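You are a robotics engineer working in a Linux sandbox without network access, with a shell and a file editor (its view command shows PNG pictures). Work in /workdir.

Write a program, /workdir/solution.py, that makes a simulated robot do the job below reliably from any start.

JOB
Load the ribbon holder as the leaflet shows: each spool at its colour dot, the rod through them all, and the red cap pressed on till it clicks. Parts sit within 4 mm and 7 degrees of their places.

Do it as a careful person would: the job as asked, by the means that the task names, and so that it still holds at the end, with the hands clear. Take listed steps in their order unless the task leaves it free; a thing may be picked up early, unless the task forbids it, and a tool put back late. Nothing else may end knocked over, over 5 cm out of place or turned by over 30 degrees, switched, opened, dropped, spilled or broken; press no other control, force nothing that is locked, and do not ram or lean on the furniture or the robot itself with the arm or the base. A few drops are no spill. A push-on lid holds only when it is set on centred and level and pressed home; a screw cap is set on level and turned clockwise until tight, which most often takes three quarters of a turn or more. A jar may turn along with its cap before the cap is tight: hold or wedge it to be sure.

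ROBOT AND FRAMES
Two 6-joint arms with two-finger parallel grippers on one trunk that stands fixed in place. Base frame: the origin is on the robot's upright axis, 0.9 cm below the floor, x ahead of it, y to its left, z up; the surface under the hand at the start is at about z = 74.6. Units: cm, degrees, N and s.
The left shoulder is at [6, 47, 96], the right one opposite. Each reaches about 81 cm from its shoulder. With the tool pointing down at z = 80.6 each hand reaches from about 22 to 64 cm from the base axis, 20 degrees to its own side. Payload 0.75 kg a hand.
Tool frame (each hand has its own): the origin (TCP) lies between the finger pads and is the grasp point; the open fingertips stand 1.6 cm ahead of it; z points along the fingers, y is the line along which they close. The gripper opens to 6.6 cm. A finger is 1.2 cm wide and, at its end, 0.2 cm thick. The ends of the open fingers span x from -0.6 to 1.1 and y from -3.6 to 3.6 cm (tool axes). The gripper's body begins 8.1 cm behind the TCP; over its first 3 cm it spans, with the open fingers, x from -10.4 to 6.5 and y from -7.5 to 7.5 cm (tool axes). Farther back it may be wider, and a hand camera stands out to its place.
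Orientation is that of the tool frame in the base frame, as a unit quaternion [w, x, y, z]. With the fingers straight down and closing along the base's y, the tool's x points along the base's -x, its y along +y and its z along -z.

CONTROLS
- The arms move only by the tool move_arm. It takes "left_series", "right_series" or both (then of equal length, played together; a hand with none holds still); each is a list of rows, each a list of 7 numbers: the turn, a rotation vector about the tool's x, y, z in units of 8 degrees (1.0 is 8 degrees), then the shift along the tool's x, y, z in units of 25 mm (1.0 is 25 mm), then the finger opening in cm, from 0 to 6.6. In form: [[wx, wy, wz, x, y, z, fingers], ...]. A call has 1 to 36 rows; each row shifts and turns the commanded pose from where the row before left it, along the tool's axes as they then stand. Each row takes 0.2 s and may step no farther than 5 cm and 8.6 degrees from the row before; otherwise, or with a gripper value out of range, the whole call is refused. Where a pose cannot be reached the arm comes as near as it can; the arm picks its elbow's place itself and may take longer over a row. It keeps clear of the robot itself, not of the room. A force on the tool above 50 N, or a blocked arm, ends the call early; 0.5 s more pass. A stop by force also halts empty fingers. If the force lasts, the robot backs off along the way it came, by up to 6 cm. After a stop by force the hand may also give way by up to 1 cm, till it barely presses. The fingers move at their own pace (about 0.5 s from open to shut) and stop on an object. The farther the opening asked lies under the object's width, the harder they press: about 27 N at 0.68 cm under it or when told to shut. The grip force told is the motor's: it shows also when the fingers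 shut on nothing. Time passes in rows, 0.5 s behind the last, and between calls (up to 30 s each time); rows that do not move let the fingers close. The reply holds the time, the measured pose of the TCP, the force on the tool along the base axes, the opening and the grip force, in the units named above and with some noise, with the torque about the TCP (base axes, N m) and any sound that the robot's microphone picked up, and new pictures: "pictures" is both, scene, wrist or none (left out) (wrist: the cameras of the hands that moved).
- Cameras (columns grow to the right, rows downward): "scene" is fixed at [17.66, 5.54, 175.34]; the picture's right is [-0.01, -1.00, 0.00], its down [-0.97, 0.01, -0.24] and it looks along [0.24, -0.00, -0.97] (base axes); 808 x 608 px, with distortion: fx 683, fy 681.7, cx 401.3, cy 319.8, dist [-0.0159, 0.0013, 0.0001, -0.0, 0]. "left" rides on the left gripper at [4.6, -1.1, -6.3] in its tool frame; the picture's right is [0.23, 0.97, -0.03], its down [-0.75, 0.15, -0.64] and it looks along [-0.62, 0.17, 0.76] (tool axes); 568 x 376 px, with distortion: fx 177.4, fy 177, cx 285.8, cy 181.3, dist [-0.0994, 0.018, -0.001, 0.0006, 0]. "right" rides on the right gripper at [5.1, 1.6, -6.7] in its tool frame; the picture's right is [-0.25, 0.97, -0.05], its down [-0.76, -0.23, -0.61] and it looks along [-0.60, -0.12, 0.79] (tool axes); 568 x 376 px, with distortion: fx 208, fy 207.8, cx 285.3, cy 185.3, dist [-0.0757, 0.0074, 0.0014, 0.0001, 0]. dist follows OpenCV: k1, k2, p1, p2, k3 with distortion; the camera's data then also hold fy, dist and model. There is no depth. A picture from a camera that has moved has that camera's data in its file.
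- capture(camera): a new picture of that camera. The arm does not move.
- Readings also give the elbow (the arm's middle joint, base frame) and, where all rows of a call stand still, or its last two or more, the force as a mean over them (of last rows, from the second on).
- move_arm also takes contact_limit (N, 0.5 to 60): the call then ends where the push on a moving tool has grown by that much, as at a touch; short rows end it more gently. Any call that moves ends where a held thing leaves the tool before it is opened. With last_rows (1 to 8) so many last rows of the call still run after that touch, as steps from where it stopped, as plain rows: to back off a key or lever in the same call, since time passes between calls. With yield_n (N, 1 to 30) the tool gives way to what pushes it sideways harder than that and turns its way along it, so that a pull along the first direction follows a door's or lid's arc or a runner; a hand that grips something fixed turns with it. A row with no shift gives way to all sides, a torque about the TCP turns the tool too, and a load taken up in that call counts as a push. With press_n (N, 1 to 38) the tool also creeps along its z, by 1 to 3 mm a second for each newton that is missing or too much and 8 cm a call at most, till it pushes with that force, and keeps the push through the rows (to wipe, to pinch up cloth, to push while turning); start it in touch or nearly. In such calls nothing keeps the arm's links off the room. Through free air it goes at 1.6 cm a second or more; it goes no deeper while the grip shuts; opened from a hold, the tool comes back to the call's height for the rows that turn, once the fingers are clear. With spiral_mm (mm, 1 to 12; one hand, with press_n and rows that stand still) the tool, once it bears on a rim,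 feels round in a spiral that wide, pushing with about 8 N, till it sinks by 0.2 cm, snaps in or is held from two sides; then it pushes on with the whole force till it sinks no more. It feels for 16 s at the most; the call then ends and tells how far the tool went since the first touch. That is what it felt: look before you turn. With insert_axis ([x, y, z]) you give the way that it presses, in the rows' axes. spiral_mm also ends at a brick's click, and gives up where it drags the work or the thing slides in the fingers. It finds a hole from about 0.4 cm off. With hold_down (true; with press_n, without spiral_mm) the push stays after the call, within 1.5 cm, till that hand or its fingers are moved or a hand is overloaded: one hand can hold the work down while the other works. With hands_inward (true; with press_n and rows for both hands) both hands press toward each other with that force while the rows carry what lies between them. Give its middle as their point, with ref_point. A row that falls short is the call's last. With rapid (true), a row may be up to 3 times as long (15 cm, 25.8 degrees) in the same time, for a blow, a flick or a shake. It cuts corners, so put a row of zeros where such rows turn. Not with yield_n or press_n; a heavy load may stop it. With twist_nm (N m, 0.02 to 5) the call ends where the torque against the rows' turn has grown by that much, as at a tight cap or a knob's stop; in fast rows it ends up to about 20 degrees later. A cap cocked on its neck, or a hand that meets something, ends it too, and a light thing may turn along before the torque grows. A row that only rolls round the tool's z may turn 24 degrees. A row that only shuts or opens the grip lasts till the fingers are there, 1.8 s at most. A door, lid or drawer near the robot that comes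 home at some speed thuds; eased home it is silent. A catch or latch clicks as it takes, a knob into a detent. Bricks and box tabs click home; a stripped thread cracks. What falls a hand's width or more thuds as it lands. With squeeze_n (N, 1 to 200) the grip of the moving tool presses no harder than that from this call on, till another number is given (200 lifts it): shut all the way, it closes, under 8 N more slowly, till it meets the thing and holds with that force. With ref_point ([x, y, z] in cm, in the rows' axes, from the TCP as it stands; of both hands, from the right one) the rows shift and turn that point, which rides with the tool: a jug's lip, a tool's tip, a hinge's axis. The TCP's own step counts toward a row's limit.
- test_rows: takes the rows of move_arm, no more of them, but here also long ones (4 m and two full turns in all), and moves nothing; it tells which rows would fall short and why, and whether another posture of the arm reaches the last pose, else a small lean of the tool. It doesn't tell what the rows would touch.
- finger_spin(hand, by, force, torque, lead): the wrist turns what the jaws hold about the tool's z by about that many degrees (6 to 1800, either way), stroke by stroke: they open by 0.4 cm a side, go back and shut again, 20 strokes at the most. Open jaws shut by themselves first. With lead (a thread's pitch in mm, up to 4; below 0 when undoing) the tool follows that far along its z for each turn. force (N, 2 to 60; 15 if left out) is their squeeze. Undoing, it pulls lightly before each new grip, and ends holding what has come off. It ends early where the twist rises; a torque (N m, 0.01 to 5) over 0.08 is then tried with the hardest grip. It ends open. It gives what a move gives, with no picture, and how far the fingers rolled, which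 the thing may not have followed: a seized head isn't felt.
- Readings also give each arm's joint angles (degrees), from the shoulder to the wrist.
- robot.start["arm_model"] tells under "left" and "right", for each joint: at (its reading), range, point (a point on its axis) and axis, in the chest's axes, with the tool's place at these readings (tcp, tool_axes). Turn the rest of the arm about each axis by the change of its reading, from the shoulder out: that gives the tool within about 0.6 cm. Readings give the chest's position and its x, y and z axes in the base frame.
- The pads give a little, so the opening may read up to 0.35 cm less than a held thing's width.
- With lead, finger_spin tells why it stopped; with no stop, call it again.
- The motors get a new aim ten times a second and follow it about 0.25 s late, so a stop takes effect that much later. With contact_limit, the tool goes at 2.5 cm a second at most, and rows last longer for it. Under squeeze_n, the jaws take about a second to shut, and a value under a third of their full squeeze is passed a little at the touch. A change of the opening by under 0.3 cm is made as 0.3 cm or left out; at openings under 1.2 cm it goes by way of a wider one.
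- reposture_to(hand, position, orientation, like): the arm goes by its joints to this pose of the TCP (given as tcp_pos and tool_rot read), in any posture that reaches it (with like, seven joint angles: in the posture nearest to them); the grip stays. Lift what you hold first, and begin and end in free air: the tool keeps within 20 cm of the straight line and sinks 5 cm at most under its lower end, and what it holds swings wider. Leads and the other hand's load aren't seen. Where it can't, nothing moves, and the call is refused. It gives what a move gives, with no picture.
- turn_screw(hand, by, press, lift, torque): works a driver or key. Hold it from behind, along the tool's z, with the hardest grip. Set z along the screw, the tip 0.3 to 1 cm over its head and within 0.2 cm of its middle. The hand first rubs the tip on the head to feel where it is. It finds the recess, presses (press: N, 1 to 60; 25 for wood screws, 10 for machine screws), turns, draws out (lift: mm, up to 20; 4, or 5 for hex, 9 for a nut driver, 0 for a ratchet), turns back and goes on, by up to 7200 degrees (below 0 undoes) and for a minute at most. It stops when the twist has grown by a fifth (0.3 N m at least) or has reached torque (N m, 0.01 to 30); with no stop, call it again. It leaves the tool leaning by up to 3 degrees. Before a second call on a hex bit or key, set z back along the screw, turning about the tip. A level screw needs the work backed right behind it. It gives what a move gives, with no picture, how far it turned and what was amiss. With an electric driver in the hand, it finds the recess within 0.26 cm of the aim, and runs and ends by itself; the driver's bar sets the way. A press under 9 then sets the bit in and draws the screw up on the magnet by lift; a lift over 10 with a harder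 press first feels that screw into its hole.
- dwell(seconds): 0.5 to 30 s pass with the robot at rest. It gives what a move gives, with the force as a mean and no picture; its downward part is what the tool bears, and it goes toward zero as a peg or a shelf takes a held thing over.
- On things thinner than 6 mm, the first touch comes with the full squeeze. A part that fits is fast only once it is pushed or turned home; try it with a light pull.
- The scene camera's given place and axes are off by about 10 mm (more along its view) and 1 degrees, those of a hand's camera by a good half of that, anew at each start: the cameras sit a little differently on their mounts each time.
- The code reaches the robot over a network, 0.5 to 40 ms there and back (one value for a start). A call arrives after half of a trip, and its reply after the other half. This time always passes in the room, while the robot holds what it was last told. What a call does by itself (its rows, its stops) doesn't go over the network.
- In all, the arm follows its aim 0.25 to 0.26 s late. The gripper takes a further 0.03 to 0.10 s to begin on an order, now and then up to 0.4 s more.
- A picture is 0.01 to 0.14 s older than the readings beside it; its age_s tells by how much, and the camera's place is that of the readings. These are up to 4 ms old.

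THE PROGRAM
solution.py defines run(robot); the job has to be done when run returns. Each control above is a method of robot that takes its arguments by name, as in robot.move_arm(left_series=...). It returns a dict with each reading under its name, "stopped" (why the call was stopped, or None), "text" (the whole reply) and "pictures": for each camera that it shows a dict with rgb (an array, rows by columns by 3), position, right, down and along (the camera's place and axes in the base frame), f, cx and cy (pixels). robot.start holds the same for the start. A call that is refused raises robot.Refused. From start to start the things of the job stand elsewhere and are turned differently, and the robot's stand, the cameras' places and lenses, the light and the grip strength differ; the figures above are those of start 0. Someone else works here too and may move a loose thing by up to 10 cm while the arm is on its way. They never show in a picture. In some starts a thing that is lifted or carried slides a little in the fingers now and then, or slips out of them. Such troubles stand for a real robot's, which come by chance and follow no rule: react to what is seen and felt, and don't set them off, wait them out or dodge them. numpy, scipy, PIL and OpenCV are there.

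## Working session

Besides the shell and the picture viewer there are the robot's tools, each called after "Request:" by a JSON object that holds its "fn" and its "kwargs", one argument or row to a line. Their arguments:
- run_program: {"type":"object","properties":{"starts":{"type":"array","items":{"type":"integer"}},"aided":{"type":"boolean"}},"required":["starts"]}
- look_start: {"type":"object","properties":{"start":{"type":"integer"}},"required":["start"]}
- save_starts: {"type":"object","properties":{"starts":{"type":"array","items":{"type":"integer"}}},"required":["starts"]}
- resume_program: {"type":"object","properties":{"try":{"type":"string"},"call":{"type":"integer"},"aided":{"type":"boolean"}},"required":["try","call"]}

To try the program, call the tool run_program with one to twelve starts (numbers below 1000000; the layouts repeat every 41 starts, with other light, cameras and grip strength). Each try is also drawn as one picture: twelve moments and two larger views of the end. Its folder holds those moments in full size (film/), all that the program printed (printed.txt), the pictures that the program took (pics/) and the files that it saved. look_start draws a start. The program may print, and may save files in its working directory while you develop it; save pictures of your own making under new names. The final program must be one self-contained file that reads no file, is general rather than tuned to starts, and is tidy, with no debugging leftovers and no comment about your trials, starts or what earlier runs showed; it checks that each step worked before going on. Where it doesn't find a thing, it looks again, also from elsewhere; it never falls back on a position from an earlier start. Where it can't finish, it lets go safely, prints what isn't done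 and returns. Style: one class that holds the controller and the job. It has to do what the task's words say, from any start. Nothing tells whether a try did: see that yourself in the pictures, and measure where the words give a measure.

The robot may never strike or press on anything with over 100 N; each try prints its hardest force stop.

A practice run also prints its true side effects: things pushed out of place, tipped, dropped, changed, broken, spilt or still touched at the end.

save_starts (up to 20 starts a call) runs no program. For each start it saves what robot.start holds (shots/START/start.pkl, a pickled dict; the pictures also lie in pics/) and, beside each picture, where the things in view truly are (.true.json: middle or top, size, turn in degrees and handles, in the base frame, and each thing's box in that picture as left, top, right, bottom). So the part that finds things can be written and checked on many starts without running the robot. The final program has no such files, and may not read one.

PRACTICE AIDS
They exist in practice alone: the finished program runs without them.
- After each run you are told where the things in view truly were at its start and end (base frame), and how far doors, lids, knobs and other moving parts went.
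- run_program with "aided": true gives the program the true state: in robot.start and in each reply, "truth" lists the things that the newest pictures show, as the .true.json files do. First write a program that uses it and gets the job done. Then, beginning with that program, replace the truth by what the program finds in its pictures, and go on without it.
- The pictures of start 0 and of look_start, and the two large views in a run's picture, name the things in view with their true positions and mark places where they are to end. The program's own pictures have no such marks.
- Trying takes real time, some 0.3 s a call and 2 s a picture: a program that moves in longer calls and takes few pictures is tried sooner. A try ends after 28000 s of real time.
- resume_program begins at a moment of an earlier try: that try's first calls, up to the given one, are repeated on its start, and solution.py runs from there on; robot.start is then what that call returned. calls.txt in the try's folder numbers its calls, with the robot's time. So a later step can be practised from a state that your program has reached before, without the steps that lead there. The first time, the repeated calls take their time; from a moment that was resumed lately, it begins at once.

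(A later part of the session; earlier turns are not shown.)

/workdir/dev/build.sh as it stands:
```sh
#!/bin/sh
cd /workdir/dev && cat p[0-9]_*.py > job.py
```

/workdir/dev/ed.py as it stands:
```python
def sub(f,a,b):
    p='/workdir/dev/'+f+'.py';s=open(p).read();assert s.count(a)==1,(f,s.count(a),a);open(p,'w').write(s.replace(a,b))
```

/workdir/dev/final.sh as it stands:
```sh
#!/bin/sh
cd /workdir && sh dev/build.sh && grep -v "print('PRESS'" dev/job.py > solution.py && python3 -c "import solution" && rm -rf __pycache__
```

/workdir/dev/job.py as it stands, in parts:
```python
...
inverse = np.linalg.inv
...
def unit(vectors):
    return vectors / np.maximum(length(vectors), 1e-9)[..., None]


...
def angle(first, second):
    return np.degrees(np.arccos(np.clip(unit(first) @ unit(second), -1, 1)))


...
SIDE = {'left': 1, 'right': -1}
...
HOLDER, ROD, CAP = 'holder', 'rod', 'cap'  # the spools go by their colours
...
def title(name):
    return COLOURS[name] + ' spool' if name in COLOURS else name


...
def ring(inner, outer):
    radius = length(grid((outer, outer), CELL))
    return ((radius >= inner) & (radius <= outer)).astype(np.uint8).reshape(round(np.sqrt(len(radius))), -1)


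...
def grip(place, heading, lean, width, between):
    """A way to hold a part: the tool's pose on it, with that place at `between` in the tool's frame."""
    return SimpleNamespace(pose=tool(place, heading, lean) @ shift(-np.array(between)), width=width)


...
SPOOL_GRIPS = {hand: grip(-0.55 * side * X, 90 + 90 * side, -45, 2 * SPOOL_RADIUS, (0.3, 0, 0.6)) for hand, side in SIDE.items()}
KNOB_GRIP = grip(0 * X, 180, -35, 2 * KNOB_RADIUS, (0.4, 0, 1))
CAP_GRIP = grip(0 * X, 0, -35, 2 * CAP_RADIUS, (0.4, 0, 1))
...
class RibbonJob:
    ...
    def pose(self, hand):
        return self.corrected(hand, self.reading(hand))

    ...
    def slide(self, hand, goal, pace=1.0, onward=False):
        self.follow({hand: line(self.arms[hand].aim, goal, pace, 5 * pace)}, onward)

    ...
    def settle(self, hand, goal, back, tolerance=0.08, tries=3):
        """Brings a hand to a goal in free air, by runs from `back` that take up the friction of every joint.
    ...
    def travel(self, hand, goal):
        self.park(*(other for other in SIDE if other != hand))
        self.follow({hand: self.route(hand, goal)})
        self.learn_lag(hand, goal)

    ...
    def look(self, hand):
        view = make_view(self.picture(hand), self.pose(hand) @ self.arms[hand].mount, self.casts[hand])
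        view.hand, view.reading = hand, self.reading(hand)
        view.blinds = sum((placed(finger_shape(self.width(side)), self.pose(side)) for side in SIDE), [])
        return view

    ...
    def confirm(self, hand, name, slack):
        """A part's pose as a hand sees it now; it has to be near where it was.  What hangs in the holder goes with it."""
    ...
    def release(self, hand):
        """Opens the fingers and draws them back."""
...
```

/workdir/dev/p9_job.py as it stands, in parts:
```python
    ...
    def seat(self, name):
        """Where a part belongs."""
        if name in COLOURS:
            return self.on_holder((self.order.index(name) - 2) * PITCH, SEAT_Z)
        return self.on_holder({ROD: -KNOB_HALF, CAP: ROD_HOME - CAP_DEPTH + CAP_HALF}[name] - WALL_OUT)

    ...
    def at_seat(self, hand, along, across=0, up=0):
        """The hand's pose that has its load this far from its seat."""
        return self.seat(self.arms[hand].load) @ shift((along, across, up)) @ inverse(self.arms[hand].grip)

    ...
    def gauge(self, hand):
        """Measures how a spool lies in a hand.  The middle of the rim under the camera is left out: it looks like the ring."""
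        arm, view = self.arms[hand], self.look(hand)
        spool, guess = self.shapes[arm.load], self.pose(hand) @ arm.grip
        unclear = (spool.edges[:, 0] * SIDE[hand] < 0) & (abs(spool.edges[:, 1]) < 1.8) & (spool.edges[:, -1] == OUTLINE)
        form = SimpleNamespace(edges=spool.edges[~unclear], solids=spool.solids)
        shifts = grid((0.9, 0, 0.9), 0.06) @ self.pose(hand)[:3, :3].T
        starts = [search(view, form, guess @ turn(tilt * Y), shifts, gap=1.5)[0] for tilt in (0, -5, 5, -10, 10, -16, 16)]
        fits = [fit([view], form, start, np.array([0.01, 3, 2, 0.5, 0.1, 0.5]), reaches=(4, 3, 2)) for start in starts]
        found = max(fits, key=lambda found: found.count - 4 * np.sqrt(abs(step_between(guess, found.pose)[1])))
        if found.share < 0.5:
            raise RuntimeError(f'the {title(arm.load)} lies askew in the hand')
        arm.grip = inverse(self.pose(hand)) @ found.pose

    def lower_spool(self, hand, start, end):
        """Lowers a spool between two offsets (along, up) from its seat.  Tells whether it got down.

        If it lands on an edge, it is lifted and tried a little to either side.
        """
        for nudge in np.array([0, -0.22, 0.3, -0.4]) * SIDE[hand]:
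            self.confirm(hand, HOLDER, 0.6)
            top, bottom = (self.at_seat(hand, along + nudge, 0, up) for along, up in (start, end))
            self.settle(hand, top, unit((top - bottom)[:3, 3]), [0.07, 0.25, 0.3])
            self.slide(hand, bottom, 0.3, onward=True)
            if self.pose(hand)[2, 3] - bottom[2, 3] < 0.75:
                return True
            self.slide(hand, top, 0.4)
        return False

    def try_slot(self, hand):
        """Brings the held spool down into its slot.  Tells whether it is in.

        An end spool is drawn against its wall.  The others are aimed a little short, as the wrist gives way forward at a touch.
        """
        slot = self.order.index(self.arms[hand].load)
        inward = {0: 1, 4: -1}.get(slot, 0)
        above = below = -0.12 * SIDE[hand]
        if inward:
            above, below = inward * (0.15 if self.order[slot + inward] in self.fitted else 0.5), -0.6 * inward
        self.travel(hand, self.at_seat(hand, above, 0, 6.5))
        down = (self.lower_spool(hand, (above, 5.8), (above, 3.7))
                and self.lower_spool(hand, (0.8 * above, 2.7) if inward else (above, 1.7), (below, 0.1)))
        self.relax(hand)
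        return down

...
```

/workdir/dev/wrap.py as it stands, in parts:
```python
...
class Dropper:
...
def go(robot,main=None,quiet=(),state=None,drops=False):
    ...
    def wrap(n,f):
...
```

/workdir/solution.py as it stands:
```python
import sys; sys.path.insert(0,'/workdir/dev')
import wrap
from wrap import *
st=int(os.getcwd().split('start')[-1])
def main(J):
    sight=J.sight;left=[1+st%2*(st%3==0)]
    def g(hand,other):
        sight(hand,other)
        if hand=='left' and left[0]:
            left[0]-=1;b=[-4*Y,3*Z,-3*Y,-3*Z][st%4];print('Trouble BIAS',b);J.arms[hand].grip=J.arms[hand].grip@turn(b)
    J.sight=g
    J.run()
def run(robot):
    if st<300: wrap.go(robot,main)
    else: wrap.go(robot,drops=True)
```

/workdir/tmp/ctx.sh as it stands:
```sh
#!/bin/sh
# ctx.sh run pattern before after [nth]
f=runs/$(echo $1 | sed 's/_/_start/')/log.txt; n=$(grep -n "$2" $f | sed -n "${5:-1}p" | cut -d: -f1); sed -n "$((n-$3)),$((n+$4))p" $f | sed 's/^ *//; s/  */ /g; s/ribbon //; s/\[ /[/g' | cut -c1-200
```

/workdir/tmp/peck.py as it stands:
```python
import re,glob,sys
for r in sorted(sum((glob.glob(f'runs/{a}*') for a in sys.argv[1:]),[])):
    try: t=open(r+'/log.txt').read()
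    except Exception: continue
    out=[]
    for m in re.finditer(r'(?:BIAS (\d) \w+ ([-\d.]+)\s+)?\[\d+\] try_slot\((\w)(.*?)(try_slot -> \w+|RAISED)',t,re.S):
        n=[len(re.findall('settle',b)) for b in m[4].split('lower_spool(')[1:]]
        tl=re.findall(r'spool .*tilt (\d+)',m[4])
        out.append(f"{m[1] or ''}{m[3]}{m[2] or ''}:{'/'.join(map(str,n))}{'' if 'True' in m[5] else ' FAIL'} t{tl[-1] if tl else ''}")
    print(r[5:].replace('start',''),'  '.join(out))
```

```bash
cd /workdir && python3 tmp/peck.py 021 022 023 024 025 026; cat dev/p6_look.py
```

```text
021_104 r:1/1 t90  l:1/1 t90  r:10/1 t90  l:10/1 t90  r:10/1 t90
021_108 r:1/1 t90  l:1/1 t90  r:10/1 t85  r:10/1 t85  l:10/0 FAIL t90  l:10/1 t91
021_110 r:1/1 t91  r:1/1 t91  r:10/1 t89  l:10/1 t90  l:10/1 t89
021_28 r:1/1 t90  r:1/1 t91  r:10/1 t90  l:10/1 t90  l:10/1 t90
021_38 l:1/1 t90  r:1/1 t91  r:10/1 t91  l:10/1 t90  r:10/1 t78
021_46 l:1/1 t90  r:1/1 t90  r:10/1 t90  r:10/1 t90  l:10/1 t91
022_104 0r0.2:1/1 t90  4l0.3:1/1 t90  2r-0.25:1/1 t91  1l0.2:1/1 t90  3r-0.25:1/1 t91
022_12 0r0.2:1/1 t90  4r-0.25:1/1 t90  2l0.3:1/2 t90  1l0.3:1/2 t90  3r-0.35:3/1 t90
022_19 0l0.2:1/2 t91  4r-0.25:1/1 t91  2r-0.25:1/3 t87  1r0.3:2/2 t90  3r-0.25:1/1 t91
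022_33 0r0.3:1/1 t90  4r-0.25:1/1 t90  2l-0.25:1/6 t80  1r0.2:1/1 t90  3l0.3:1/2 t90
022_5 0l0.2:1/1 t89  4r0.3:1/2 t90  2r-0.35:1/1 t90  1r0.3:1/2 t90  3l-0.25:3/1 t90
022_55 0l0.3:1/2 t90  4r0.3:1/1 t88  2r0.2:1/2 t90  1l0.3:1/2 t91  3r-0.35:1/1 t91
023_205 l:1/1 t91  r:1/1 t91  r:1/1 t90  l:1/1 t90  r:1/1 t90
023_206 r:1/1 t90  l:1/1 t91  r:1/1 t90  l:1/1 t90  r:1/1 t90
023_207 r:1/1 t90  l:1/1 t90  l:1/1 t90  r:1/1 t90  r:1/1 t90
023_208 l:1/1 t90  r:1/1 t91  l:1/1 t90  r:1/1 t90  r:1/1 t90
023_211 r:1/1 t90  l:1/2 t88  r:1/1 t89  l:1/1 t90  r:1/1 t90
023_212 l:1/1 t90  r:1/1 t91  r:1/1 t90  l:1/1 t91  r:1/1 t90
023_215 r:1/1 t90  r:1/1 t90  r:1/1 t90  l:1/1 t90  r:1/1 t89
024_213 r:1/1 t90  r:1/1 t90  l:1/1 t91  l:1/1 t90  r:1/1 t90
024_214 r:1/1 t90  l:1/1 t90  l:1/1 t91  r:1/1 t90  r:1/1 t90
024_216 r:1/1 t90  l:1/1 t91  r:1/1 t89  l:1/1 t87  r:1/1 t87
024_218 r:1/1 t90  r:1/1 t90  l:1/1 t90  l:1/1 t90  r:1/1 t91
024_221 r:1/1 t90  r:1/1 t90  l:1/1 t90  r:1/1 t90  l:1/1 t91
024_222 r:1/1 t90  r:1/1 t91  l:1/1 t90  r:1/1 t90  l:1/1 t91
024_234 r:1/1 t90  l:1/1 t91  l:1/1 t90  r:1/1 t90  r:1/1 t90
025_235 r:1/1 t90  r:1/1 t91  r:1/1 t90  l:1/2 t91  l:1/1 t90
025_236 r:1/1 t89  l:1/1 t90  r:1/1 t90  r:1/1 t90  l:1/1 t91
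025_237 r:1/1 t90  r:1/1 t90  l:1/1 t90  r:1/1 t90  l:1/1 t91
025_239 l:1/1 t91  l:1/1 t90  r:1/1 t90  r:1/1 t90  r:1/1 t90
025_240 r:1/1 t89  r:1/1 t90  r:1/1 t90  l:1/1 t90  l:1/2 FAIL t85  l:1/1 t90
025_241 r:1/1 t90  l:1/1 t90  r:1/1 t90  l:1/1 t90  r:1/1 t90
025_242 r:1/1 t90  l:1/1 t90  r:1/1 t90  l:1/1 t90  r:1/1 t90
026_260 l:1/1 t90  r:1/1 t91  r:1/4 FAIL t68  r:1/2 FAIL t90  r:1/1 t90  l:1/1 t90  r:1/3 t75
026_261 r:1/1 t90  r:1/1 t90  r:1/1 t90  r:1/3 t90  r:1/1 t107  l:1/1 t91
026_262 r:1/1 t90  r:1/1 t90  l:1/1 t90  r:1/1 t90  l:1/1 t90
026_330 r:1/1 t90  l:1/1 t90  l:1/1 t90  r:1/1 t90  r: FAIL t0
026_337 r:1/1 t90
026_349 r:1/1 t90  r:1/1 t90  r:1/1 t90  l: FAIL t180  l:1/1 t90  r:1/1 t90
026_356 r:1/1 t90  r: FAIL t98  l:1/1 t90  r:1/1 t90  l:1/2 t91  l:1/1 t90
    # ------------------------------------------------------------ looking

    def picture(self, hand):
        self.play({hand: [still(self.arms[hand].opening)]}, pictures='wrist')
        return self.reply['pictures'][hand]

    def look(self, hand):
        view = make_view(self.picture(hand), self.pose(hand) @ self.arms[hand].mount, self.casts[hand])
        view.hand, view.reading = hand, self.reading(hand)
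        view.blinds = sum((placed(finger_shape(self.width(side)), self.pose(side)) for side in SIDE), [])
        return view

    def overview(self):
        picture = self.robot.capture(camera='scene')['pictures']['scene']
        return make_view(picture, camera_pose(picture), self.casts['scene'])

    def viewpoint(self, hand, place, reach, heading, lean=-30, roll=0):
        """A pose, as near to these angles as the arm allows, that has a place in the gaze of a hand's camera."""
        spot, solids = self.arms[hand].mount[:3, 3] + reach * self.arms[hand].gaze, self.solids()
        for change in sorted(grid((8, 3, 2), 1) * [15, 10, 12], key=lambda change: length(change * [0.5, 1, 1])):
            pose = tool(place, *(change + [heading, lean, roll])) @ shift(-spot)
            if angle(pose[:3, 2], -Z) < 62 and leeway(hand, pose) > 6 and self.clearance(hand, pose, solids) > 2.5:
                return pose
        return None

    def look_at(self, hand, place, reach, *angles):
        pose = self.viewpoint(hand, place, reach, *(angles or [90 * SIDE[hand]]))
        if pose is None:
            return None
        self.arms[hand].opening = OPEN
        self.travel(hand, pose)
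        return self.look(hand)

    def middle(self, name, pose=None):
        inside = (ROD_LENGTH / 2 - KNOB_HALF) * X * (name == ROD)
        return carry(self.poses[name] if pose is None else pose, inside * self.scale)

    def whereabouts(self):
        """The poses of the parts, with those in the hands where the hands have them."""
        return {**self.poses, **{arm.load: self.pose(hand) @ arm.grip for hand, arm in self.arms.items() if arm.load is not None}}

    def screens(self, name):
        """The other parts, which may hide this one."""
        return sum((placed(self.shapes[other], pose) for other, pose in self.whereabouts().items() if other != name), [])

    def dots_shown(self, view, holder):
        """How much more the view shows the dots than bare wood, where they would be at this pose of the holder."""
        points = carry(holder, np.array([dot_place(slot) for slot in range(5)]) * self.scale)
        pixels = project(view, points)
        seen = in_sight(view, points + 0.1 * Z, placed(self.shapes[HOLDER], holder))
        return (likeness(view, np.array(self.order), pixels) - likeness(view, WOOD, pixels)) @ seen

    def spot(self, view, name):
        """First guesses at a part's pose from anywhere in a view, but not from the leaflet's pictures."""
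        floor, form = self.board[2, 3], self.shapes[name]
        if name == HOLDER:
            return [max((pose, pose @ turn(180 * Z)), key=lambda pose: self.dots_shown(view, pose))
                    for pose in spot_holder(view, form, [floor])]
        if name == ROD:
            guesses = spot_rod(view, form, floor + 1.6)
        elif name == CAP:
            guesses = spot_drum(view, form, floor + 1.4, CAP_SLANTS)
        else:
            guesses = spot_ring(view, name, floor + SPOOL_HALF) + spot_drum(view, form, floor + SPOOL_RADIUS, SPOOL_SLANTS)
        taken, leaflet = self.screens(name) + TRUNK + WALLS, placed(LEAFLET, self.board)
        guesses = [guess for guess in guesses if distance(taken, guess[:3, 3]) > 0 and distance(leaflet, guess[:3, 3]) > -3]
        if name in COLOURS:
            perch = best_search(view, form, self.seat(name) @ PERCHES, grid((0.4, 0.2, 0.2), 0.2), taken)
            return [perch, *guesses] if checks_shown(view, perch) > 0.15 else guesses
        if self.fitted:
            half = THREADED[name] / 2 * self.poses[HOLDER][:3, 0]
            guesses.append(search(view, form, shift(half) @ self.seat(name), np.linspace(-half, half, 80), taken)[0])
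        return guesses

    def measure(self, view, name, guess, slack=0.6, rise=0.5):
        """Fits a part that lies near a guess, and notes its pose.  Tells whether it is there.

        `rise` is how far the rod's height may be off: a view that misses one of its ends tells little of that.
        """
        form, solids = self.shapes[name], self.screens(name)
        spread = {HOLDER: [0.5, 0.5, 5, 1, 1, 0.3], ROD: [0.01, 1, 5, 1, 1, rise], CAP: [0.01, 1, 6, 1, 1, 0.5]}.get(name, [0.01, 6, 6, 1, 1, 1])
        start, _ = search(view, form, guess, grid((slack, slack, min(slack, 0.6)), slack / 6), solids)
        found = fit([view], form, guess, np.array(spread), solids, start=start)
        plain = name == CAP and coloured(view, carry(found.pose, grid((0.5, 0.5, 0.5), 0.25)), RED) > 0.6
        if found.share < (0.25 if plain else 0.55) or found.count < {HOLDER: 24, CAP: 14, ROD: 12}.get(name, 20):
            return False
        self.poses[name] = found.pose
        return True

    def confirm(self, hand, name, slack):
        """A part's pose as a hand sees it now; it has to be near where it was.  What hangs in the holder goes with it."""
        guide = HOLDER if self.threaded(name) else name
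        relative = inverse(self.poses[guide]) @ self.poses[name]
        if not self.measure(self.look(hand), guide, self.poses[guide], slack, 0.1):
            raise RuntimeError(f'the {title(guide)} is not where it was')
        self.poses[name] = self.poses[guide] @ relative
        return self.poses[name]

    def see(self, view, name):
        """Notes a part's pose if it is anywhere in a view.  Where a part lies, the leaflet is not."""
        if not (name in self.poses and self.measure(view, name, self.poses[name])
                or any(self.measure(view, name, guess) for guess in self.spot(view, name))):
            return False
        for planes, _ in self.leaflet:
            gaps = planes @ self.poses[name][:, 3]
            planes[gaps.argmax(), 3] += max(0, SPOOL_RADIUS + 1.6 - gaps.max())
        return True

    def study_cap(self):
        """Finds out from slanted views which way the cap's hole points."""
        place = np.r_[self.middle(CAP)[:2], self.board[2, 3] + 1.4]
        stations = [('left', 90, -58), ('left', -30, 25), ('right', 30, 25), ('right', -90, -58)]
        views = list(filter(None, (self.look_at(hand, place, 16, *angles) for hand, *angles in stations)))
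        choices = [[match_cap(view, self.shapes[CAP], shift(place) @ slant, self.screens(CAP)) for view in views] for slant in CAP_SLANTS]
        matches = max(choices, key=lambda matches: sum(score for score, _ in matches))
        if sum(self.measure(view, CAP, pose) for view, (_, pose) in zip(views, matches)) < 2:
            raise RuntimeError('the cap is not seen clearly')

    def inspect(self, name, place, reach):
        """A close view that shows a part near a place, if there is one.  What shows far to the side gets a second look."""
        for _ in range(2):
            place = np.r_[place[:2], self.board[2, 3] + 2]
            views = (self.look_at(hand, place, reach) for hand in sorted(SIDE, key=lambda hand: length(place - shoulder(hand))))
            view = next(filter(None, views), None)
            if not view or not self.see(view, name):
                break
            if length(self.middle(name) - place) < 10:
                return view
            place, reach = self.middle(name), 20
        return None

    def find(self, name):
        """Looks for a part: where it was last, where the scene camera shows it, then all over the table.  Gives the view."""
        def places():
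            if name in self.poses:
                yield self.middle(name), 20
            self.park(*SIDE)
            for guess in self.spot(self.overview(), name):
                yield self.middle(name, guess), 22
            for x, y in product((0, -20, -40, 20, 40), (-6, 12)):
                yield carry(self.board, (x, y, 0)), 28

        for place, reach in places():
            view = self.inspect(name, place, reach)
            if view:
                if name == CAP and not self.threaded(CAP):
                    self.study_cap()
                return view
        self.poses.pop(name, None)
        self.fitted.discard(name)
        raise RuntimeError(f'the {title(name)} is nowhere to be seen')
```

```bash
cd /workdir && cp dev/p9_job.py tmp/p9_before_nudge.py && cat > tmp/e1.py <<'EOF'
import sys; sys.path.insert(0,'/workdir/dev')
from ed import sub
sub('p9_job','''        """Measures how a spool lies in a hand.  The middle of the rim under the camera is left out: it looks like the ring."""
        arm, view = self.arms[hand], self.look(hand)
''','''        """Measures, beside the holder, how a spool lies in a hand.  Gives the hand's lean that stands it upright.

        The middle of the rim under the camera is left out: it looks like the ring.
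        """
        self.travel(hand, self.at_seat(hand, 0, -9, 7))
        arm, view = self.arms[hand], self.look(hand)
''')
sub('p9_job','''        if found.share < 0.5:
            raise RuntimeError(f'the {title(arm.load)} lies askew in the hand')
        arm.grip = inverse(self.pose(hand)) @ found.pose
''','''        lean = abs(angle(found.pose[:3, 0], self.pose(hand)[:3, 2]) - 90)
        if found.share < 0.5 or lean > MOST_LEAN:
            raise RuntimeError(f'the {title(arm.load)} lies askew in the hand')
        arm.grip = inverse(self.pose(hand)) @ found.pose
        return lean
''')
sub('p9_job','''        """Lowers a spool between two offsets (along, up) from its seat.  Tells whether it got down.

        If it lands on an edge, it is lifted and tried a little to either side.
        """
        for nudge in np.array([0, -0.22, 0.3, -0.4]) * SIDE[hand]:
            self.confirm(hand, HOLDER, 0.6)
            top, bottom = (self.at_seat(hand, along + nudge, 0, up) for along, up in (start, end))
            self.settle(hand, top, unit((top - bottom)[:3, 3]), [0.07, 0.25, 0.3])
            self.slide(hand, bottom, 0.3, onward=True)
            if self.pose(hand)[2, 3] - bottom[2, 3] < 0.75:
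                return True
            self.slide(hand, top, 0.4)
        return False

    def try_slot(self, hand):
        """Brings the held spool down into its slot.  Tells whether it is in.
''','''        """Lowers a spool between two offsets (along, up) from its seat.  Tells whether it got down."""
        self.confirm(hand, HOLDER, 0.6)
        top, bottom = (self.at_seat(hand, along, 0, up) for along, up in (start, end))
        self.settle(hand, top, unit((top - bottom)[:3, 3]), [0.07, 0.25, 0.3])
        self.slide(hand, bottom, 0.3, onward=True)
        return self.pose(hand)[2, 3] - bottom[2, 3] < 0.75

    def try_slot(self, hand, nudge):
        """Brings the held spool down into its slot, nudged away from the hand's side.  Tells whether it is in.
''')
sub('p9_job','''        self.travel(hand, self.at_seat(hand, above, 0, 6.5))
        down = (self.lower_spool(hand, (above, 5.8), (above, 3.7))
                and self.lower_spool(hand, (0.8 * above, 2.7) if inward else (above, 1.7), (below, 0.1)))
''','''        stops = np.array([(above, 5.8), (above, 3.7), (0.8 * above, 2.7) if inward else (above, 1.7), (below, 0.1)]) + (nudge * SIDE[hand], 0)
        self.travel(hand, self.at_seat(hand, stops[0, 0], 0, 6.5))
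        down = self.lower_spool(hand, *stops[:2]) and self.lower_spool(hand, *stops[2:])
''')
sub('p9_job','''        for _ in range(2):
            self.travel(hand, self.at_seat(hand, 0, -9, 7))
            self.gauge(hand)
            if self.try_slot(hand):
                self.fitted.add(colour)
                self.release(hand)
                return
''','''        lean, nudges = self.gauge(hand), [0, -0.22, 0.25, -0.42, 0.45]
        while nudges:
            nudge = nudges.pop(0)
            if self.try_slot(hand, nudge):
                self.fitted.add(colour)
                self.release(hand)
                return
            before, lean = lean, self.gauge(hand)
            if lean > before + 3:  # only an edge on the hand's side tips a spool
                nudges = [other for other in nudges if other > nudge]
''')
sub('p5_ctrl','''KNOB_GRIP = grip(''','''MOST_LEAN = 57  # beyond this, the gripper's body meets the board before a spool is seated
KNOB_GRIP = grip(''')
EOF
python3 tmp/e1.py && sh dev/build.sh && cat > tmp/stub_bias.py <<'EOF'
import sys; sys.path.insert(0,'/workdir/dev')
import wrap
from wrap import *
def main(J):
    n=int(os.getcwd().split('start')[-1]);ts=J.try_slot;rng=np.random.default_rng(n);B={}
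    def t(hand,nudge):
        s=J.order.index(J.arms[hand].load)
        b=0 if n in(260,261) else B.setdefault(s,rng.choice([-.38,-.3,.25,.33]));print('Trouble BIAS',s,hand,b,nudge)
        return ts(hand,nudge+b)
    J.try_slot=t
    J.run()
def run(robot):
    wrap.go(robot,main)
EOF
cp tmp/stub_bias.py solution.py; grep -h "gauge" -A9 runs/02[345]*/log.txt | grep "fit .* x " | awk '$6>0.8' | wc -l; df -h /workdir | tail -1
```

```text
323
/dev/vda        252G   12G   70G  15% /
```

Request:
{"fn": "run_program", "kwargs": {
  "starts": [260,261,33,19,243,244],
  "aided": true
}}

```text
start 260: the program ran to its end; ended at 784 s after 366 calls; force stops 0; side effects: none; picture: runs/027_start260/film.png
truly, at the start (base frame, cm): ribbon holder middle [48.9, -10.4, 80.5], turned -97.0 degrees; red ribbon spool middle [61.6, 11.6, 78.5], turned -2.0 degrees; black ribbon spool middle [56.4, 21.3, 78.5], turned -1.0 degrees; blue ribbon spool middle [59.8, -40.1, 78.5], turned -1.0 degrees; green ribbon spool middle [50.5, -28.8, 78.5], turned -90.0 degrees; yellow ribbon spool middle [62.9, -31.7, 78.5], turned 125.0 degrees; ribbon rod middle [38.4, 10.0, 79.6], turned -177.0 degrees; rod end cap middle [39.2, -15.5, 79.1], turned 3.0 degrees; blue project board middle [49.8, -6.6, 78.2], turned -87.0 degrees
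truly, at the end (base frame, cm): ribbon holder middle [45.9, -3.1, 80.5], turned -90.0 degrees; red ribbon spool middle [45.9, 1.9, 81.5], turned 180.0 degrees; black ribbon spool middle [45.9, -0.6, 81.5], turned 180.0 degrees; blue ribbon spool middle [45.9, -3.0, 81.5], turned 180.0 degrees; green ribbon spool middle [45.9, -5.6, 81.5], turned 180.0 degrees; yellow ribbon spool middle [45.9, -8.0, 81.5], turned 0.0 degrees; ribbon rod middle [45.9, -2.7, 81.5], turned 0.0 degrees; rod end cap middle [45.9, -11.3, 81.5], turned 180.0 degrees
Trouble BIAS 0 left 0 0
Trouble BIAS 4 right 0 0
Trouble BIAS 2 right 0 0
Trouble BIAS 1 left 0 0
Trouble BIAS 3 right 0 0
The holder is loaded.
calls 366 real 736 cpu 32 sim 784.1

start 261: the program ran to its end; ended at 811 s after 378 calls; force stops 0; side effects: none; picture: runs/027_start261/film.png
truly, at the start (base frame, cm): ribbon holder middle [36.1, -17.1, 75.6], turned -121.0 degrees; red ribbon spool middle [21.1, -38.6, 73.6], turned -74.0 degrees; yellow ribbon spool middle [40.3, -48.7, 73.6], turned 135.0 degrees; green ribbon spool middle [48.5, -24.6, 73.6], turned 111.0 degrees; black ribbon spool middle [49.5, 10.4, 73.6], turned 72.0 degrees; blue ribbon spool middle [49.2, -6.9, 73.6], turned 27.0 degrees; ribbon rod middle [28.3, 3.2, 74.7], turned 175.0 degrees; rod end cap middle [25.4, -22.0, 74.2], turned -6.0 degrees; blue project board middle [36.9, -14.8, 73.3], turned -95.0 degrees; leaflet middle [64.2, -17.3, 85.2], turned -95.0 degrees
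truly, at the end (base frame, cm): ribbon holder middle [36.4, -7.0, 75.6], turned -92.0 degrees; red ribbon spool middle [36.5, -2.0, 76.5], turned -2.0 degrees; yellow ribbon spool middle [36.4, -4.5, 76.5], turned 178.0 degrees; green ribbon spool middle [36.4, -7.0, 76.5], turned -2.0 degrees; black ribbon spool middle [36.3, -9.5, 76.5], turned 178.0 degrees; blue ribbon spool middle [36.2, -12.0, 76.5], turned -2.0 degrees; ribbon rod middle [36.4, -6.7, 76.5], turned -2.0 degrees; rod end cap middle [36.1, -15.2, 76.5], turned -2.0 degrees; blue project board middle [36.9, -14.8, 73.3], turned -95.0 degrees
Trouble: the red spool is not where it was.
Trouble BIAS 0 right 0 0
Trouble BIAS 4 right 0 0
Trouble BIAS 2 right 0 0
Trouble BIAS 1 right 0 0
Trouble BIAS 3 left 0 0
The holder is loaded.
calls 378 real 761 cpu 33 sim 811.0

start 33: the program ran to its end; ended at 850 s after 381 calls; force stops 0; side effects: none; picture: runs/027_start33/film.png
truly, at the start (base frame, cm): ribbon holder middle [37.6, -10.3, 73.4], turned -89.0 degrees; red ribbon spool middle [36.3, -33.1, 71.4], turned 168.0 degrees; green ribbon spool middle [41.3, -23.7, 71.4], turned -128.0 degrees; blue ribbon spool middle [47.6, 29.2, 71.4], turned 104.0 degrees; yellow ribbon spool middle [57.3, 20.6, 71.2], turned -47.0 degrees; black ribbon spool middle [27.6, -27.2, 71.4], turned 133.0 degrees; ribbon rod middle [28.0, 10.3, 72.5], turned -1.0 degrees; rod end cap middle [26.9, -15.4, 72.0], turned -1.0 degrees; blue project board middle [38.0, -7.3, 71.1], turned -91.0 degrees; leaflet middle [68.9, -8.0, 83.0], turned -82.0 degrees
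truly, at the end (base frame, cm): ribbon holder middle [36.1, -4.0, 73.4], turned -89.0 degrees; red ribbon spool middle [36.0, 1.1, 74.4], turned 1.0 degrees; green ribbon spool middle [36.0, -1.5, 74.4], turned 1.0 degrees; blue ribbon spool middle [36.1, -4.0, 74.4], turned -179.0 degrees; yellow ribbon spool middle [36.1, -6.5, 74.4], turned -179.0 degrees; black ribbon spool middle [36.2, -9.1, 74.4], turned -179.0 degrees; ribbon rod middle [36.1, -3.6, 74.4], turned 1.0 degrees; rod end cap middle [36.2, -12.2, 74.4], turned -179.0 degrees
Trouble BIAS 0 right 0.33 0
Trouble BIAS 4 right -0.3 0
Trouble BIAS 2 left -0.3 0
Trouble BIAS 2 left -0.3 0.25
Trouble BIAS 1 right 0.33 0
Trouble BIAS 1 right 0.33 -0.22
Trouble: the yellow spool is not where it was.
Trouble BIAS 3 left -0.3 0
The holder is loaded.
calls 381 real 770 cpu 34 sim 850.1

start 19: the program ran to its end; ended at 1029 s after 463 calls; force stops 0; side effects: none; picture: runs/027_start19/film.png
truly, at the start (base frame, cm): ribbon holder middle [44.7, -15.4, 78.3], turned 64.0 degrees; red ribbon spool middle [57.6, 17.0, 76.5], turned 133.0 degrees; green ribbon spool middle [57.2, -4.3, 76.5], turned -90.0 degrees; yellow ribbon spool middle [50.3, -31.4, 76.5], turned 44.0 degrees; black ribbon spool middle [28.1, -28.9, 76.4], turned 178.0 degrees; blue ribbon spool middle [46.2, -38.4, 76.5], turned 25.0 degrees; ribbon rod middle [38.0, 6.2, 77.5], turned 174.0 degrees; rod end cap middle [35.1, -18.4, 77.0], turned 174.0 degrees; blue project board middle [46.0, -11.4, 76.2], turned -96.0 degrees; leaflet middle [73.8, -17.5, 88.2], turned -97.0 degrees
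truly, at the end (base frame, cm): ribbon holder middle [45.1, -3.3, 78.3], turned -91.0 degrees; red ribbon spool middle [45.2, 1.6, 79.3], turned 179.0 degrees; green ribbon spool middle [45.2, -0.9, 79.3], turned 179.0 degrees; yellow ribbon spool middle [45.1, -3.3, 79.3], turned -1.0 degrees; black ribbon spool middle [45.1, -5.7, 79.3], turned -1.0 degrees; blue ribbon spool middle [45.0, -8.1, 79.3], turned 179.0 degrees; ribbon rod middle [45.2, -2.9, 79.3], turned -1.0 degrees; rod end cap middle [45.0, -11.2, 79.3], turned -1.0 degrees; blue project board middle [46.1, -11.4, 76.2], turned -96.0 degrees
Trouble: the views of the holder disagree.
Trouble BIAS 0 left 0.25 0
Trouble BIAS 0 left 0.25 -0.22
Trouble BIAS 4 right -0.3 0
Trouble BIAS 2 right 0.33 0
Trouble BIAS 2 right 0.33 -0.22
Trouble BIAS 1 right -0.3 0
Trouble BIAS 1 right -0.3 -0.22
Trouble BIAS 1 right -0.3 0.25
Trouble BIAS 3 right -0.3 0
The holder is loaded.
calls 463 real 928 cpu 45 sim 1028.6

start 243: the program ran to its end; ended at 868 s after 431 calls; force stops 0; side effects: none; picture: runs/027_start243/film.png
truly, at the start (base frame, cm): ribbon holder middle [42.0, -10.9, 73.9], turned -118.0 degrees; red ribbon spool middle [47.1, 21.0, 72.0], turned -37.0 degrees; green ribbon spool middle [55.1, 5.9, 72.0], turned -68.0 degrees; yellow ribbon spool middle [48.7, -21.5, 72.0], turned -36.0 degrees; black ribbon spool middle [27.0, -27.9, 72.0], turned 48.0 degrees; blue ribbon spool middle [34.7, -35.6, 72.0], turned 81.0 degrees; ribbon rod middle [33.6, 12.0, 73.1], turned -2.0 degrees; rod end cap middle [32.1, -13.3, 72.6], turned -2.0 degrees; blue project board middle [43.2, -5.5, 71.7], turned -92.0 degrees; leaflet middle [72.0, -8.4, 83.6], turned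 -94.0 degrees
truly, at the end (base frame, cm): ribbon holder middle [39.1, -4.0, 73.9], turned -87.0 degrees; red ribbon spool middle [38.9, 0.9, 74.9], turned 3.0 degrees; green ribbon spool middle [39.0, -1.6, 74.9], turned 3.0 degrees; yellow ribbon spool middle [39.1, -4.0, 74.9], turned -177.0 degrees; black ribbon spool middle [39.2, -6.5, 74.9], turned -177.0 degrees; blue ribbon spool middle [39.4, -9.0, 74.9], turned 3.0 degrees; ribbon rod middle [39.1, -3.6, 74.9], turned 3.0 degrees
Trouble BIAS 0 left 0.33 0
Trouble BIAS 0 left 0.33 -0.22
Trouble BIAS 4 right 0.25 0
Trouble BIAS 4 right 0.25 -0.22
Trouble BIAS 4 right 0.25 0.25
Trouble BIAS 4 right 0.25 -0.42
Trouble BIAS 2 right 0.25 0
Trouble BIAS 2 right 0.25 -0.22
Trouble BIAS 1 left 0.33 0
Trouble BIAS 1 left 0.33 -0.22
Trouble BIAS 3 right 0.25 0
Trouble BIAS 3 right 0.25 -0.22
The holder is loaded.
calls 431 real 872 cpu 31 sim 868.0

start 244: the program ran to its end; ended at 798 s after 370 calls; force stops 0; side effects: none; picture: runs/027_start244/film.png
truly, at the start (base frame, cm): ribbon holder middle [45.0, 3.8, 72.4], turned -74.0 degrees; red ribbon spool middle [30.8, -23.0, 70.4], turned -113.0 degrees; yellow ribbon spool middle [55.2, 17.1, 70.4], turned 140.0 degrees; black ribbon spool middle [54.7, -13.6, 70.4], turned 16.0 degrees; blue ribbon spool middle [46.9, -24.9, 70.4], turned 71.0 degrees; green ribbon spool middle [50.2, 30.9, 70.4], turned 133.0 degrees; ribbon rod middle [34.8, 14.3, 71.5], turned 0.0 degrees; rod end cap middle [34.2, -11.8, 71.0], turned 0.0 degrees; blue project board middle [45.1, -3.3, 70.1], turned -90.0 degrees; leaflet middle [73.5, -6.4, 82.0], turned -91.0 degrees
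truly, at the end (base frame, cm): ribbon holder middle [42.3, -0.1, 72.3], turned -94.0 degrees; red ribbon spool middle [42.7, 4.9, 73.3], turned -4.0 degrees; yellow ribbon spool middle [42.5, 2.4, 73.3], turned -4.0 degrees; black ribbon spool middle [42.3, -0.2, 73.3], turned -4.0 degrees; blue ribbon spool middle [42.1, -2.7, 73.3], turned -4.0 degrees; green ribbon spool middle [41.9, -5.3, 73.3], turned -4.0 degrees; ribbon rod middle [42.3, 0.1, 73.4], turned -4.0 degrees; rod end cap middle [41.7, -8.6, 73.4], turned 176.0 degrees
Trouble BIAS 0 right 0.33 0
Trouble BIAS 4 left -0.38 0
Trouble BIAS 2 right 0.25 0
Trouble BIAS 2 right 0.25 -0.22
Trouble BIAS 1 left 0.33 0
Trouble BIAS 1 left 0.33 -0.22
Trouble BIAS 3 right -0.3 0
Trouble BIAS 3 right -0.3 0.25
The holder is loaded.
calls 370 real 754 cpu 32 sim 797.8
```

```bash
cd /workdir && for r in runs/027*; do echo $r $(grep -o "gauge -> [0-9.]*\|try_slot -> [A-Za-z]*" $r/log.txt | sed 's/gauge -> //; s/try_slot -> //' | tr '\n' ' '); done; sh tmp/ctx.sh 027_19 RAISED 22 1 | grep "~\|RAISED"; sh tmp/ctx.sh 027_33 RAISED 8 1 | grep "~\|RAISED"; sh tmp/ctx.sh 027_261 RAISED 8 1 | grep "~\|RAISED"; grep "~.*cap" runs/027_start243/log.txt | tail -2
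```

```text
runs/027_start19 45.27 False 45.30 True 44.86 True 45.65 False 45.49 True 45.47 False 47.87 False 47.97 True 45.04 True
runs/027_start243 45.25 False 45.45 True 45.48 False 45.51 False 45.91 False 46.14 True 45.36 False 46.61 True 45.30 False 47.08 True 46.97 False 47.24 True
runs/027_start244 45.05 True 44.13 True 45.61 False 45.67 True 45.11 False 45.10 True 45.00 False 51.06 True
runs/027_start260 45.19 True 45.04 True 45.28 True 44.68 True 44.85 True
runs/027_start261 45.36 True 46.48 True 45.16 True 45.08 True 49.07 True
runs/027_start33 45.04 True 45.32 True 45.29 False 52.04 True 45.11 False 45.16 True 45.25 True
~[25] holder [44.7, -15.4, 78.3] -> [43.7, -21.8, 78.3] yaw 64.0 tilt 0
RAISED the views of the holder disagree in circle_holder
~[204] yellow spool [57.3, 20.6, 71.2] -> [58.4, 19.8, 70.9] yaw -47.0 tilt 1
~[205] yellow spool [58.4, 19.8, 70.9] -> [61.9, 17.1, 70.8] yaw -41.0 tilt 0
RAISED the yellow spool is not where it was in pick
~[65] red spool [21.1, -38.6, 73.6] -> [26.0, -42.3, 73.6] yaw -74.0 tilt 0
~[66] red spool [26.0, -42.3, 73.6] -> [28.8, -44.6, 73.6] yaw -79.0 tilt 0
RAISED the red spool is not where it was in pick
      ~[410] rod end cap [39.2, -13.3, 74.9] -> [39.1, -12.5, 75.0] yaw -179.0 tilt 91
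      ~[415] rod end cap [39.2, -12.3, 74.9] -> [39.6, -12.1, 74.9] yaw -179.0 tilt 91
```

View /workdir/runs/027_start243/film.png

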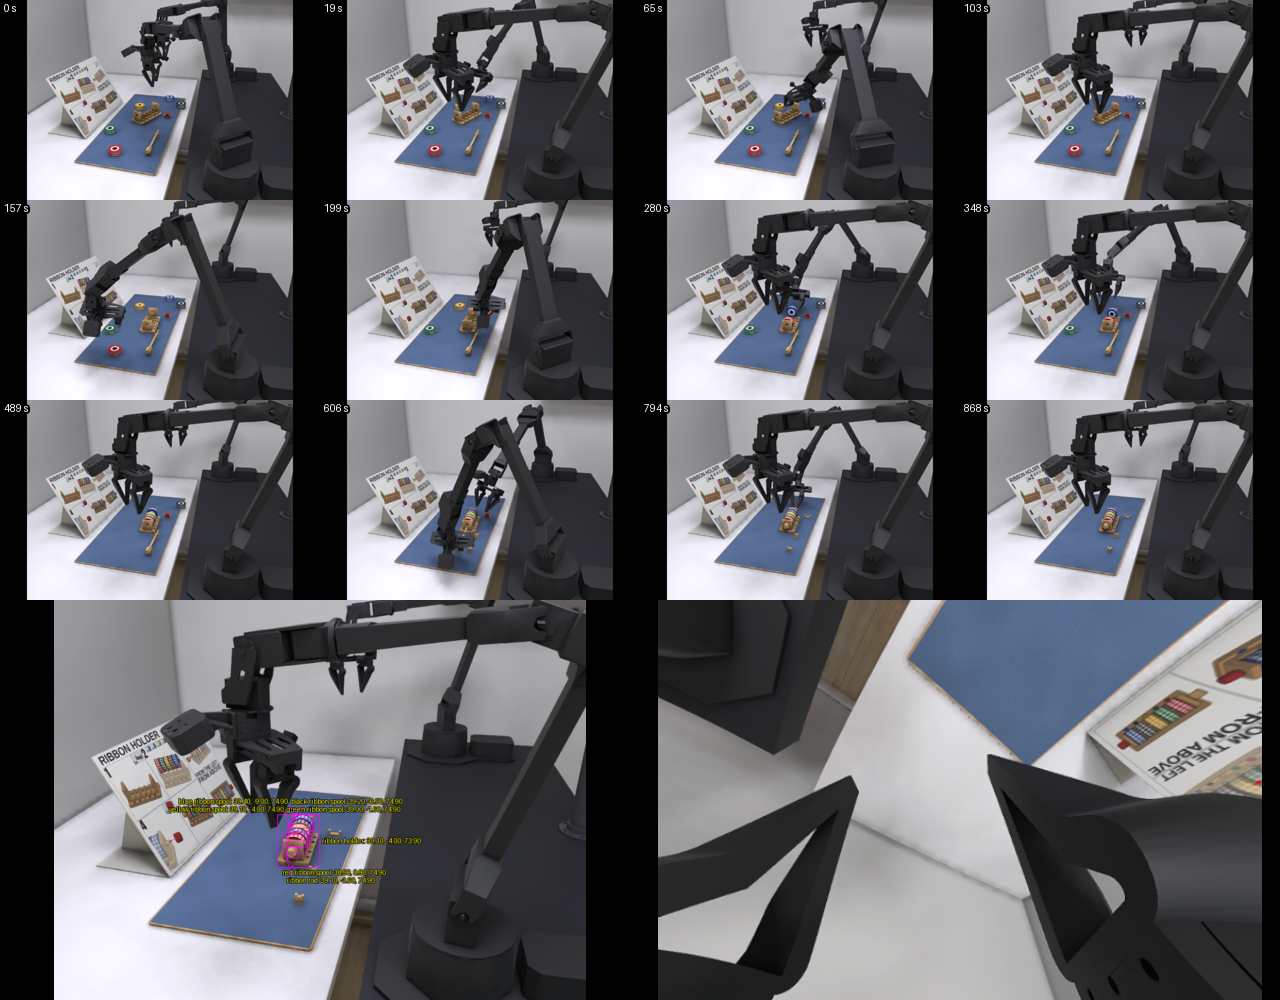

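```bash
cd /workdir && sh dev/final.sh && python3 - <<'EOF'
import ast,re,collections
src=open('solution.py').read();t=ast.parse(src)
names=collections.Counter(re.findall(r'[A-Za-z_]\w*',src))
defs=[]
for n in ast.walk(t):
    if isinstance(n,(ast.FunctionDef,ast.ClassDef)): defs.append(n.name)
    if isinstance(n,(ast.Import,ast.ImportFrom)): defs+= [a.asname or a.name for a in n.names]
for n in t.body:
    if isinstance(n,ast.Assign): defs+=[x.id for tg in n.targets for x in ast.walk(tg) if isinstance(x,ast.Name)]
loads=collections.Counter([n.id for n in ast.walk(t) if isinstance(n,ast.Name) and isinstance(n.ctx,ast.Load)]+[n.attr for n in ast.walk(t) if isinstance(n,ast.Attribute)])
print('unused',[d for d in defs if not loads[d]])
for f in ast.walk(t):
    if isinstance(f,ast.FunctionDef):
        st={n.id for n in ast.walk(f) if isinstance(n,ast.Name) and isinstance(n.ctx,ast.Store)}|{a.arg for a in f.args.args}
        ld={n.id for n in ast.walk(f) if isinstance(n,ast.Name) and isinstance(n.ctx,ast.Load)}
        u=st-ld-{'_','self'}
        if u: print(f.name,u)
print(len(src.splitlines()),max(map(len,src.splitlines())))
EOF
grep -n "print(\|open(\|import \|truth\|start 0\|trial\|TEMP\|TODO" solution.py; cat dev/p7_calib.py
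```

```text
unused ['__init__']
1484 146
6:from itertools import compress, permutations, product
7:from types import SimpleNamespace
9:import cv2
10:import numpy as np
11:from scipy import ndimage
12:from scipy.optimize import least_squares
13:from scipy.spatial import ConvexHull
14:from scipy.spatial.transform import Rotation
598:ATTEMPTS = 12
1469:            print(f'Trouble: {trouble}.')
1474:        for _ in range(ATTEMPTS):
1480:        print('Not fitted: ' + ', '.join(undone) + '.' if undone else 'The holder is loaded.')
    # ------------------------------------------------------------ calibration

    def find_camera(self, hand):
        """Finds where a hand's camera sits from where it sees the fingertips, and a gaze between them and the picture's top."""
        arm, picture = self.arms[hand], self.picture(hand)
        view = make_view(picture, inverse(self.reading(hand)) @ camera_pose(picture), self.casts[hand])
        fingers = shape([finger_shape(self.width(hand)).edges])
        start, _ = search(view, fingers, np.eye(4), grid((1.9, 1.3, 1.9), 0.16))
        found = fit([view], fingers, np.eye(4), np.repeat([0.2, 1], 3), reaches=(5, 3, 2), start=start)
        if arm.mount is None or found.share > 0.85:
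            arm.mount = view.pose = inverse(found.pose) @ view.pose
            rays = np.array([turn(pitch * Y)[:3, 2] for pitch in range(6, -60, -1)]) - 0.1 * arm.mount[1, 3] * Y
            arm.gaze = rays[in_sight(view, arm.mount[:3, 3] + 20 * rays[:30]).argmax() + 26]

    def rough_holder(self, view, guess):
        """Notes in a view where it shows the holder, whose size is not known yet.  Tells whether it does."""
        start, _ = search(view, self.shapes[HOLDER], guess, grid((3, 3, 1.8), 0.3))
        found = fit([view], self.shapes[HOLDER], guess, np.array([3, 3, 5, 2, 2, 3, 0.04]), (), (12, 8, 8, 5, 5, 3, 2), start)
        view.stretch = length(found.pose[:3, 0])
        view.holder = found.pose @ np.diag([1 / view.stretch, 1, 1, 1])
        return found.share > 0.7 and found.count > 120

    def first_sight(self):
        """Finds the holder, and with it the table's height, from well above the table."""
        for (x, y), hand in product(((38, 24), (38, 12), (34, 34), (28, 20)), ('right', 'left')):
            self.travel(hand, tool((x, y * SIDE[hand], 101), 100 * SIDE[hand], -38))
            view = self.look(hand)
            if any(self.rough_holder(view, guess) for guess in spot_holder(view, self.shapes[HOLDER], np.arange(64, 87, 1.5))):
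                self.poses[HOLDER] = shift(view.holder[:3, 3]) @ turn(bearing(view.holder[:3, 0]) * Z)
                return view
        raise RuntimeError('the holder is nowhere to be seen')

    def adjust(self, views):
        """Finds the joints' offsets, the holder's pose and its size that best explain these views of it.

        A view that disagrees with the others counts for little.  Gives the size, as a factor on the shape's.
        """
        guess = self.poses[HOLDER]
        seen = [(view.hand, joints_of_pose(view.hand, view.reading), inverse(view.holder) @ view.pose) for view in views]

        def unpack(values):
            return dict(zip(SIDE, values[:12].reshape(2, 6))), stepped(guess, np.r_[0, 0, values[12:16]]), 1 + values[16] / 50

        def misses(values):
            offsets, holder, size = unpack(values)
            errors = []
            for hand, joints, camera in seen:
                camera = holder @ shift((size - 1) * camera[:3, 3]) @ camera
                error = step_between(camera, pose_of_joints(hand, joints + offsets[hand]) @ self.arms[hand].mount)
                error /= np.repeat([0.4, 0.15], 3)
                errors.append(error / (1 + (length(error) / 5) ** 2) ** 0.25)
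            return np.concatenate([*errors, values[:12] / np.tile([1, 1, 1, 2, 2, 2], 2), values[12:16] / 10, values[16:] / 2])

        offsets, self.poses[HOLDER], size = unpack(least_squares(misses, np.zeros(17), ftol=1e-4, max_nfev=20).x)
        for hand, arm in self.arms.items():
            arm.aim = pose_of_joints(hand, joints_of_pose(hand, arm.aim) + offsets[hand] - arm.offset)
            arm.offset = offsets[hand]
        for view in views:
            change = self.corrected(view.hand, view.reading) @ self.arms[view.hand].mount @ inverse(view.pose)
            view.pose, view.holder, view.blinds = change @ view.pose, change @ view.holder, placed(SimpleNamespace(solids=view.blinds), change)
        return size

    def set_board(self, pose):
        self.board, self.leaflet = pose, placed(LEAFLET, pose)

    def find_board(self, views):
        """The board's pose: x along it to the robot's right, y toward the leaflet."""
        holder = self.poses[HOLDER]
        plans = np.array([plan_view(view, holder[2, 3]) for view in views])
        blue = (plans == BOARD).sum(0) > 0.5 * (plans == WHITE).sum(0)
        patch = patches(cleaned(blue, 2, 1.5), plans[0])[0]
        self.set_board(shift(patch.place + holder[2, 3] * Z) @ turn((patch.heading % 180 - 180) * Z))

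    def read_dots(self, views):
        """The dots' colours from the knob's end, and the half turn, if any, that puts them on the holder's -y."""
        spots = np.array([dot_place(slot) for slot in range(5)])[:, None] + grid((0.2, 0.2, 0), 0.2)
        choices = []
        for half_turn in (np.eye(4), turn(180 * Z)):
            votes = np.zeros((len(HUES), 5))
            for view in views:
                points = carry(view.holder @ half_turn, spots * self.scale)
                seen = in_sight(view, points + 0.1 * Z, placed(self.shapes[HOLDER], view.holder))
                votes += [(likeness(view, paint, project(view, points)) * seen).sum(1) for paint in range(len(HUES))]
            votes = np.log(votes / votes.sum(0) + 1e-6)
            choices += [(votes[order, range(5)].sum(), order, half_turn) for order in permutations(COLOURS)]
        return max(choices, key=lambda choice: choice[0])[1:]

    def set_scale(self, scale):
        self.scale = scale
        forms = {HOLDER: holder_shape(self.order), ROD: ROD_SHAPE, CAP: CAP_SHAPE, **{c: spool_shape(c) for c in COLOURS}}
        self.shapes = {name: scaled(form, scale) for name, form in forms.items()}

    def circle_holder(self):
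        """Views of the holder from many sides, by both hands, that agree on where it stands."""
        self.park(*SIDE)
        overview = self.overview()
        views = [self.first_sight()]
        self.find_board([overview, *views])
        stations = [(27, 90, -35, 0), (21, 130, -45, 0), (19, 90, -50, 0), (20, 80, -20, 12), (21, 30, -25, 0), (23, -20, 5, 0), (24, -60, 20, 0)]
        for hand, (reach, heading, lean, roll) in [*product(('right', 'left'), stations), ('right', (22, 90, -35, 0))]:
            view = self.look_at(hand, self.middle(HOLDER) + 2 * Z, reach, heading * SIDE[hand], lean, roll * SIDE[hand])
            if view and self.rough_holder(view, self.poses[HOLDER]):
                views.append(view)
                self.adjust(views)
        places = np.array([view.holder[:2, 3] for view in views])
        agree = length(places - np.median(places, 0)) < 0.8
        views = list(compress(views, agree))
        if any(sum(view.hand == hand for view in views) < 5 for hand in SIDE) or views[-1].hand != 'right':
            raise RuntimeError('the views of the holder disagree')
        self.find_board([overview, *views])
        return views

    def find_parts(self, views):
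        """Notes where the loose parts lie.  Those that lie on their rests tell the board's place better than its edges do."""
        for name in (ROD, CAP, *COLOURS):
            found = any(self.see(view, name) for view in views) or self.attempt(self.find, name)
            if found and name in RESTING:
                miss = (self.middle(name) - carry(self.board, RESTING[name] * self.scale)) * [1, 1, 0]
                if length(miss) < 4.5:
                    self.set_board(shift(miss) @ self.board)

    def survey(self):
        """Calibrates both arms on the holder, reads its dots and finds the other parts."""
        for hand in SIDE:
            self.find_camera(hand)
        self.set_scale(np.ones(3))
        views = self.circle_holder()
        self.set_scale(np.array([np.median([view.stretch for view in views]), 1, 1]))
        self.order, half_turn = self.read_dots(views)
        self.set_scale(self.scale)
        self.poses[HOLDER] = self.poses[HOLDER] @ half_turn
        for view in views:
            view.holder = fit([view], self.shapes[HOLDER], view.holder @ half_turn, np.repeat([3, 2], 3), reaches=(3, 2)).pose
        self.set_scale(self.scale * self.adjust(views))
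        self.find_parts(views[::-2])
```

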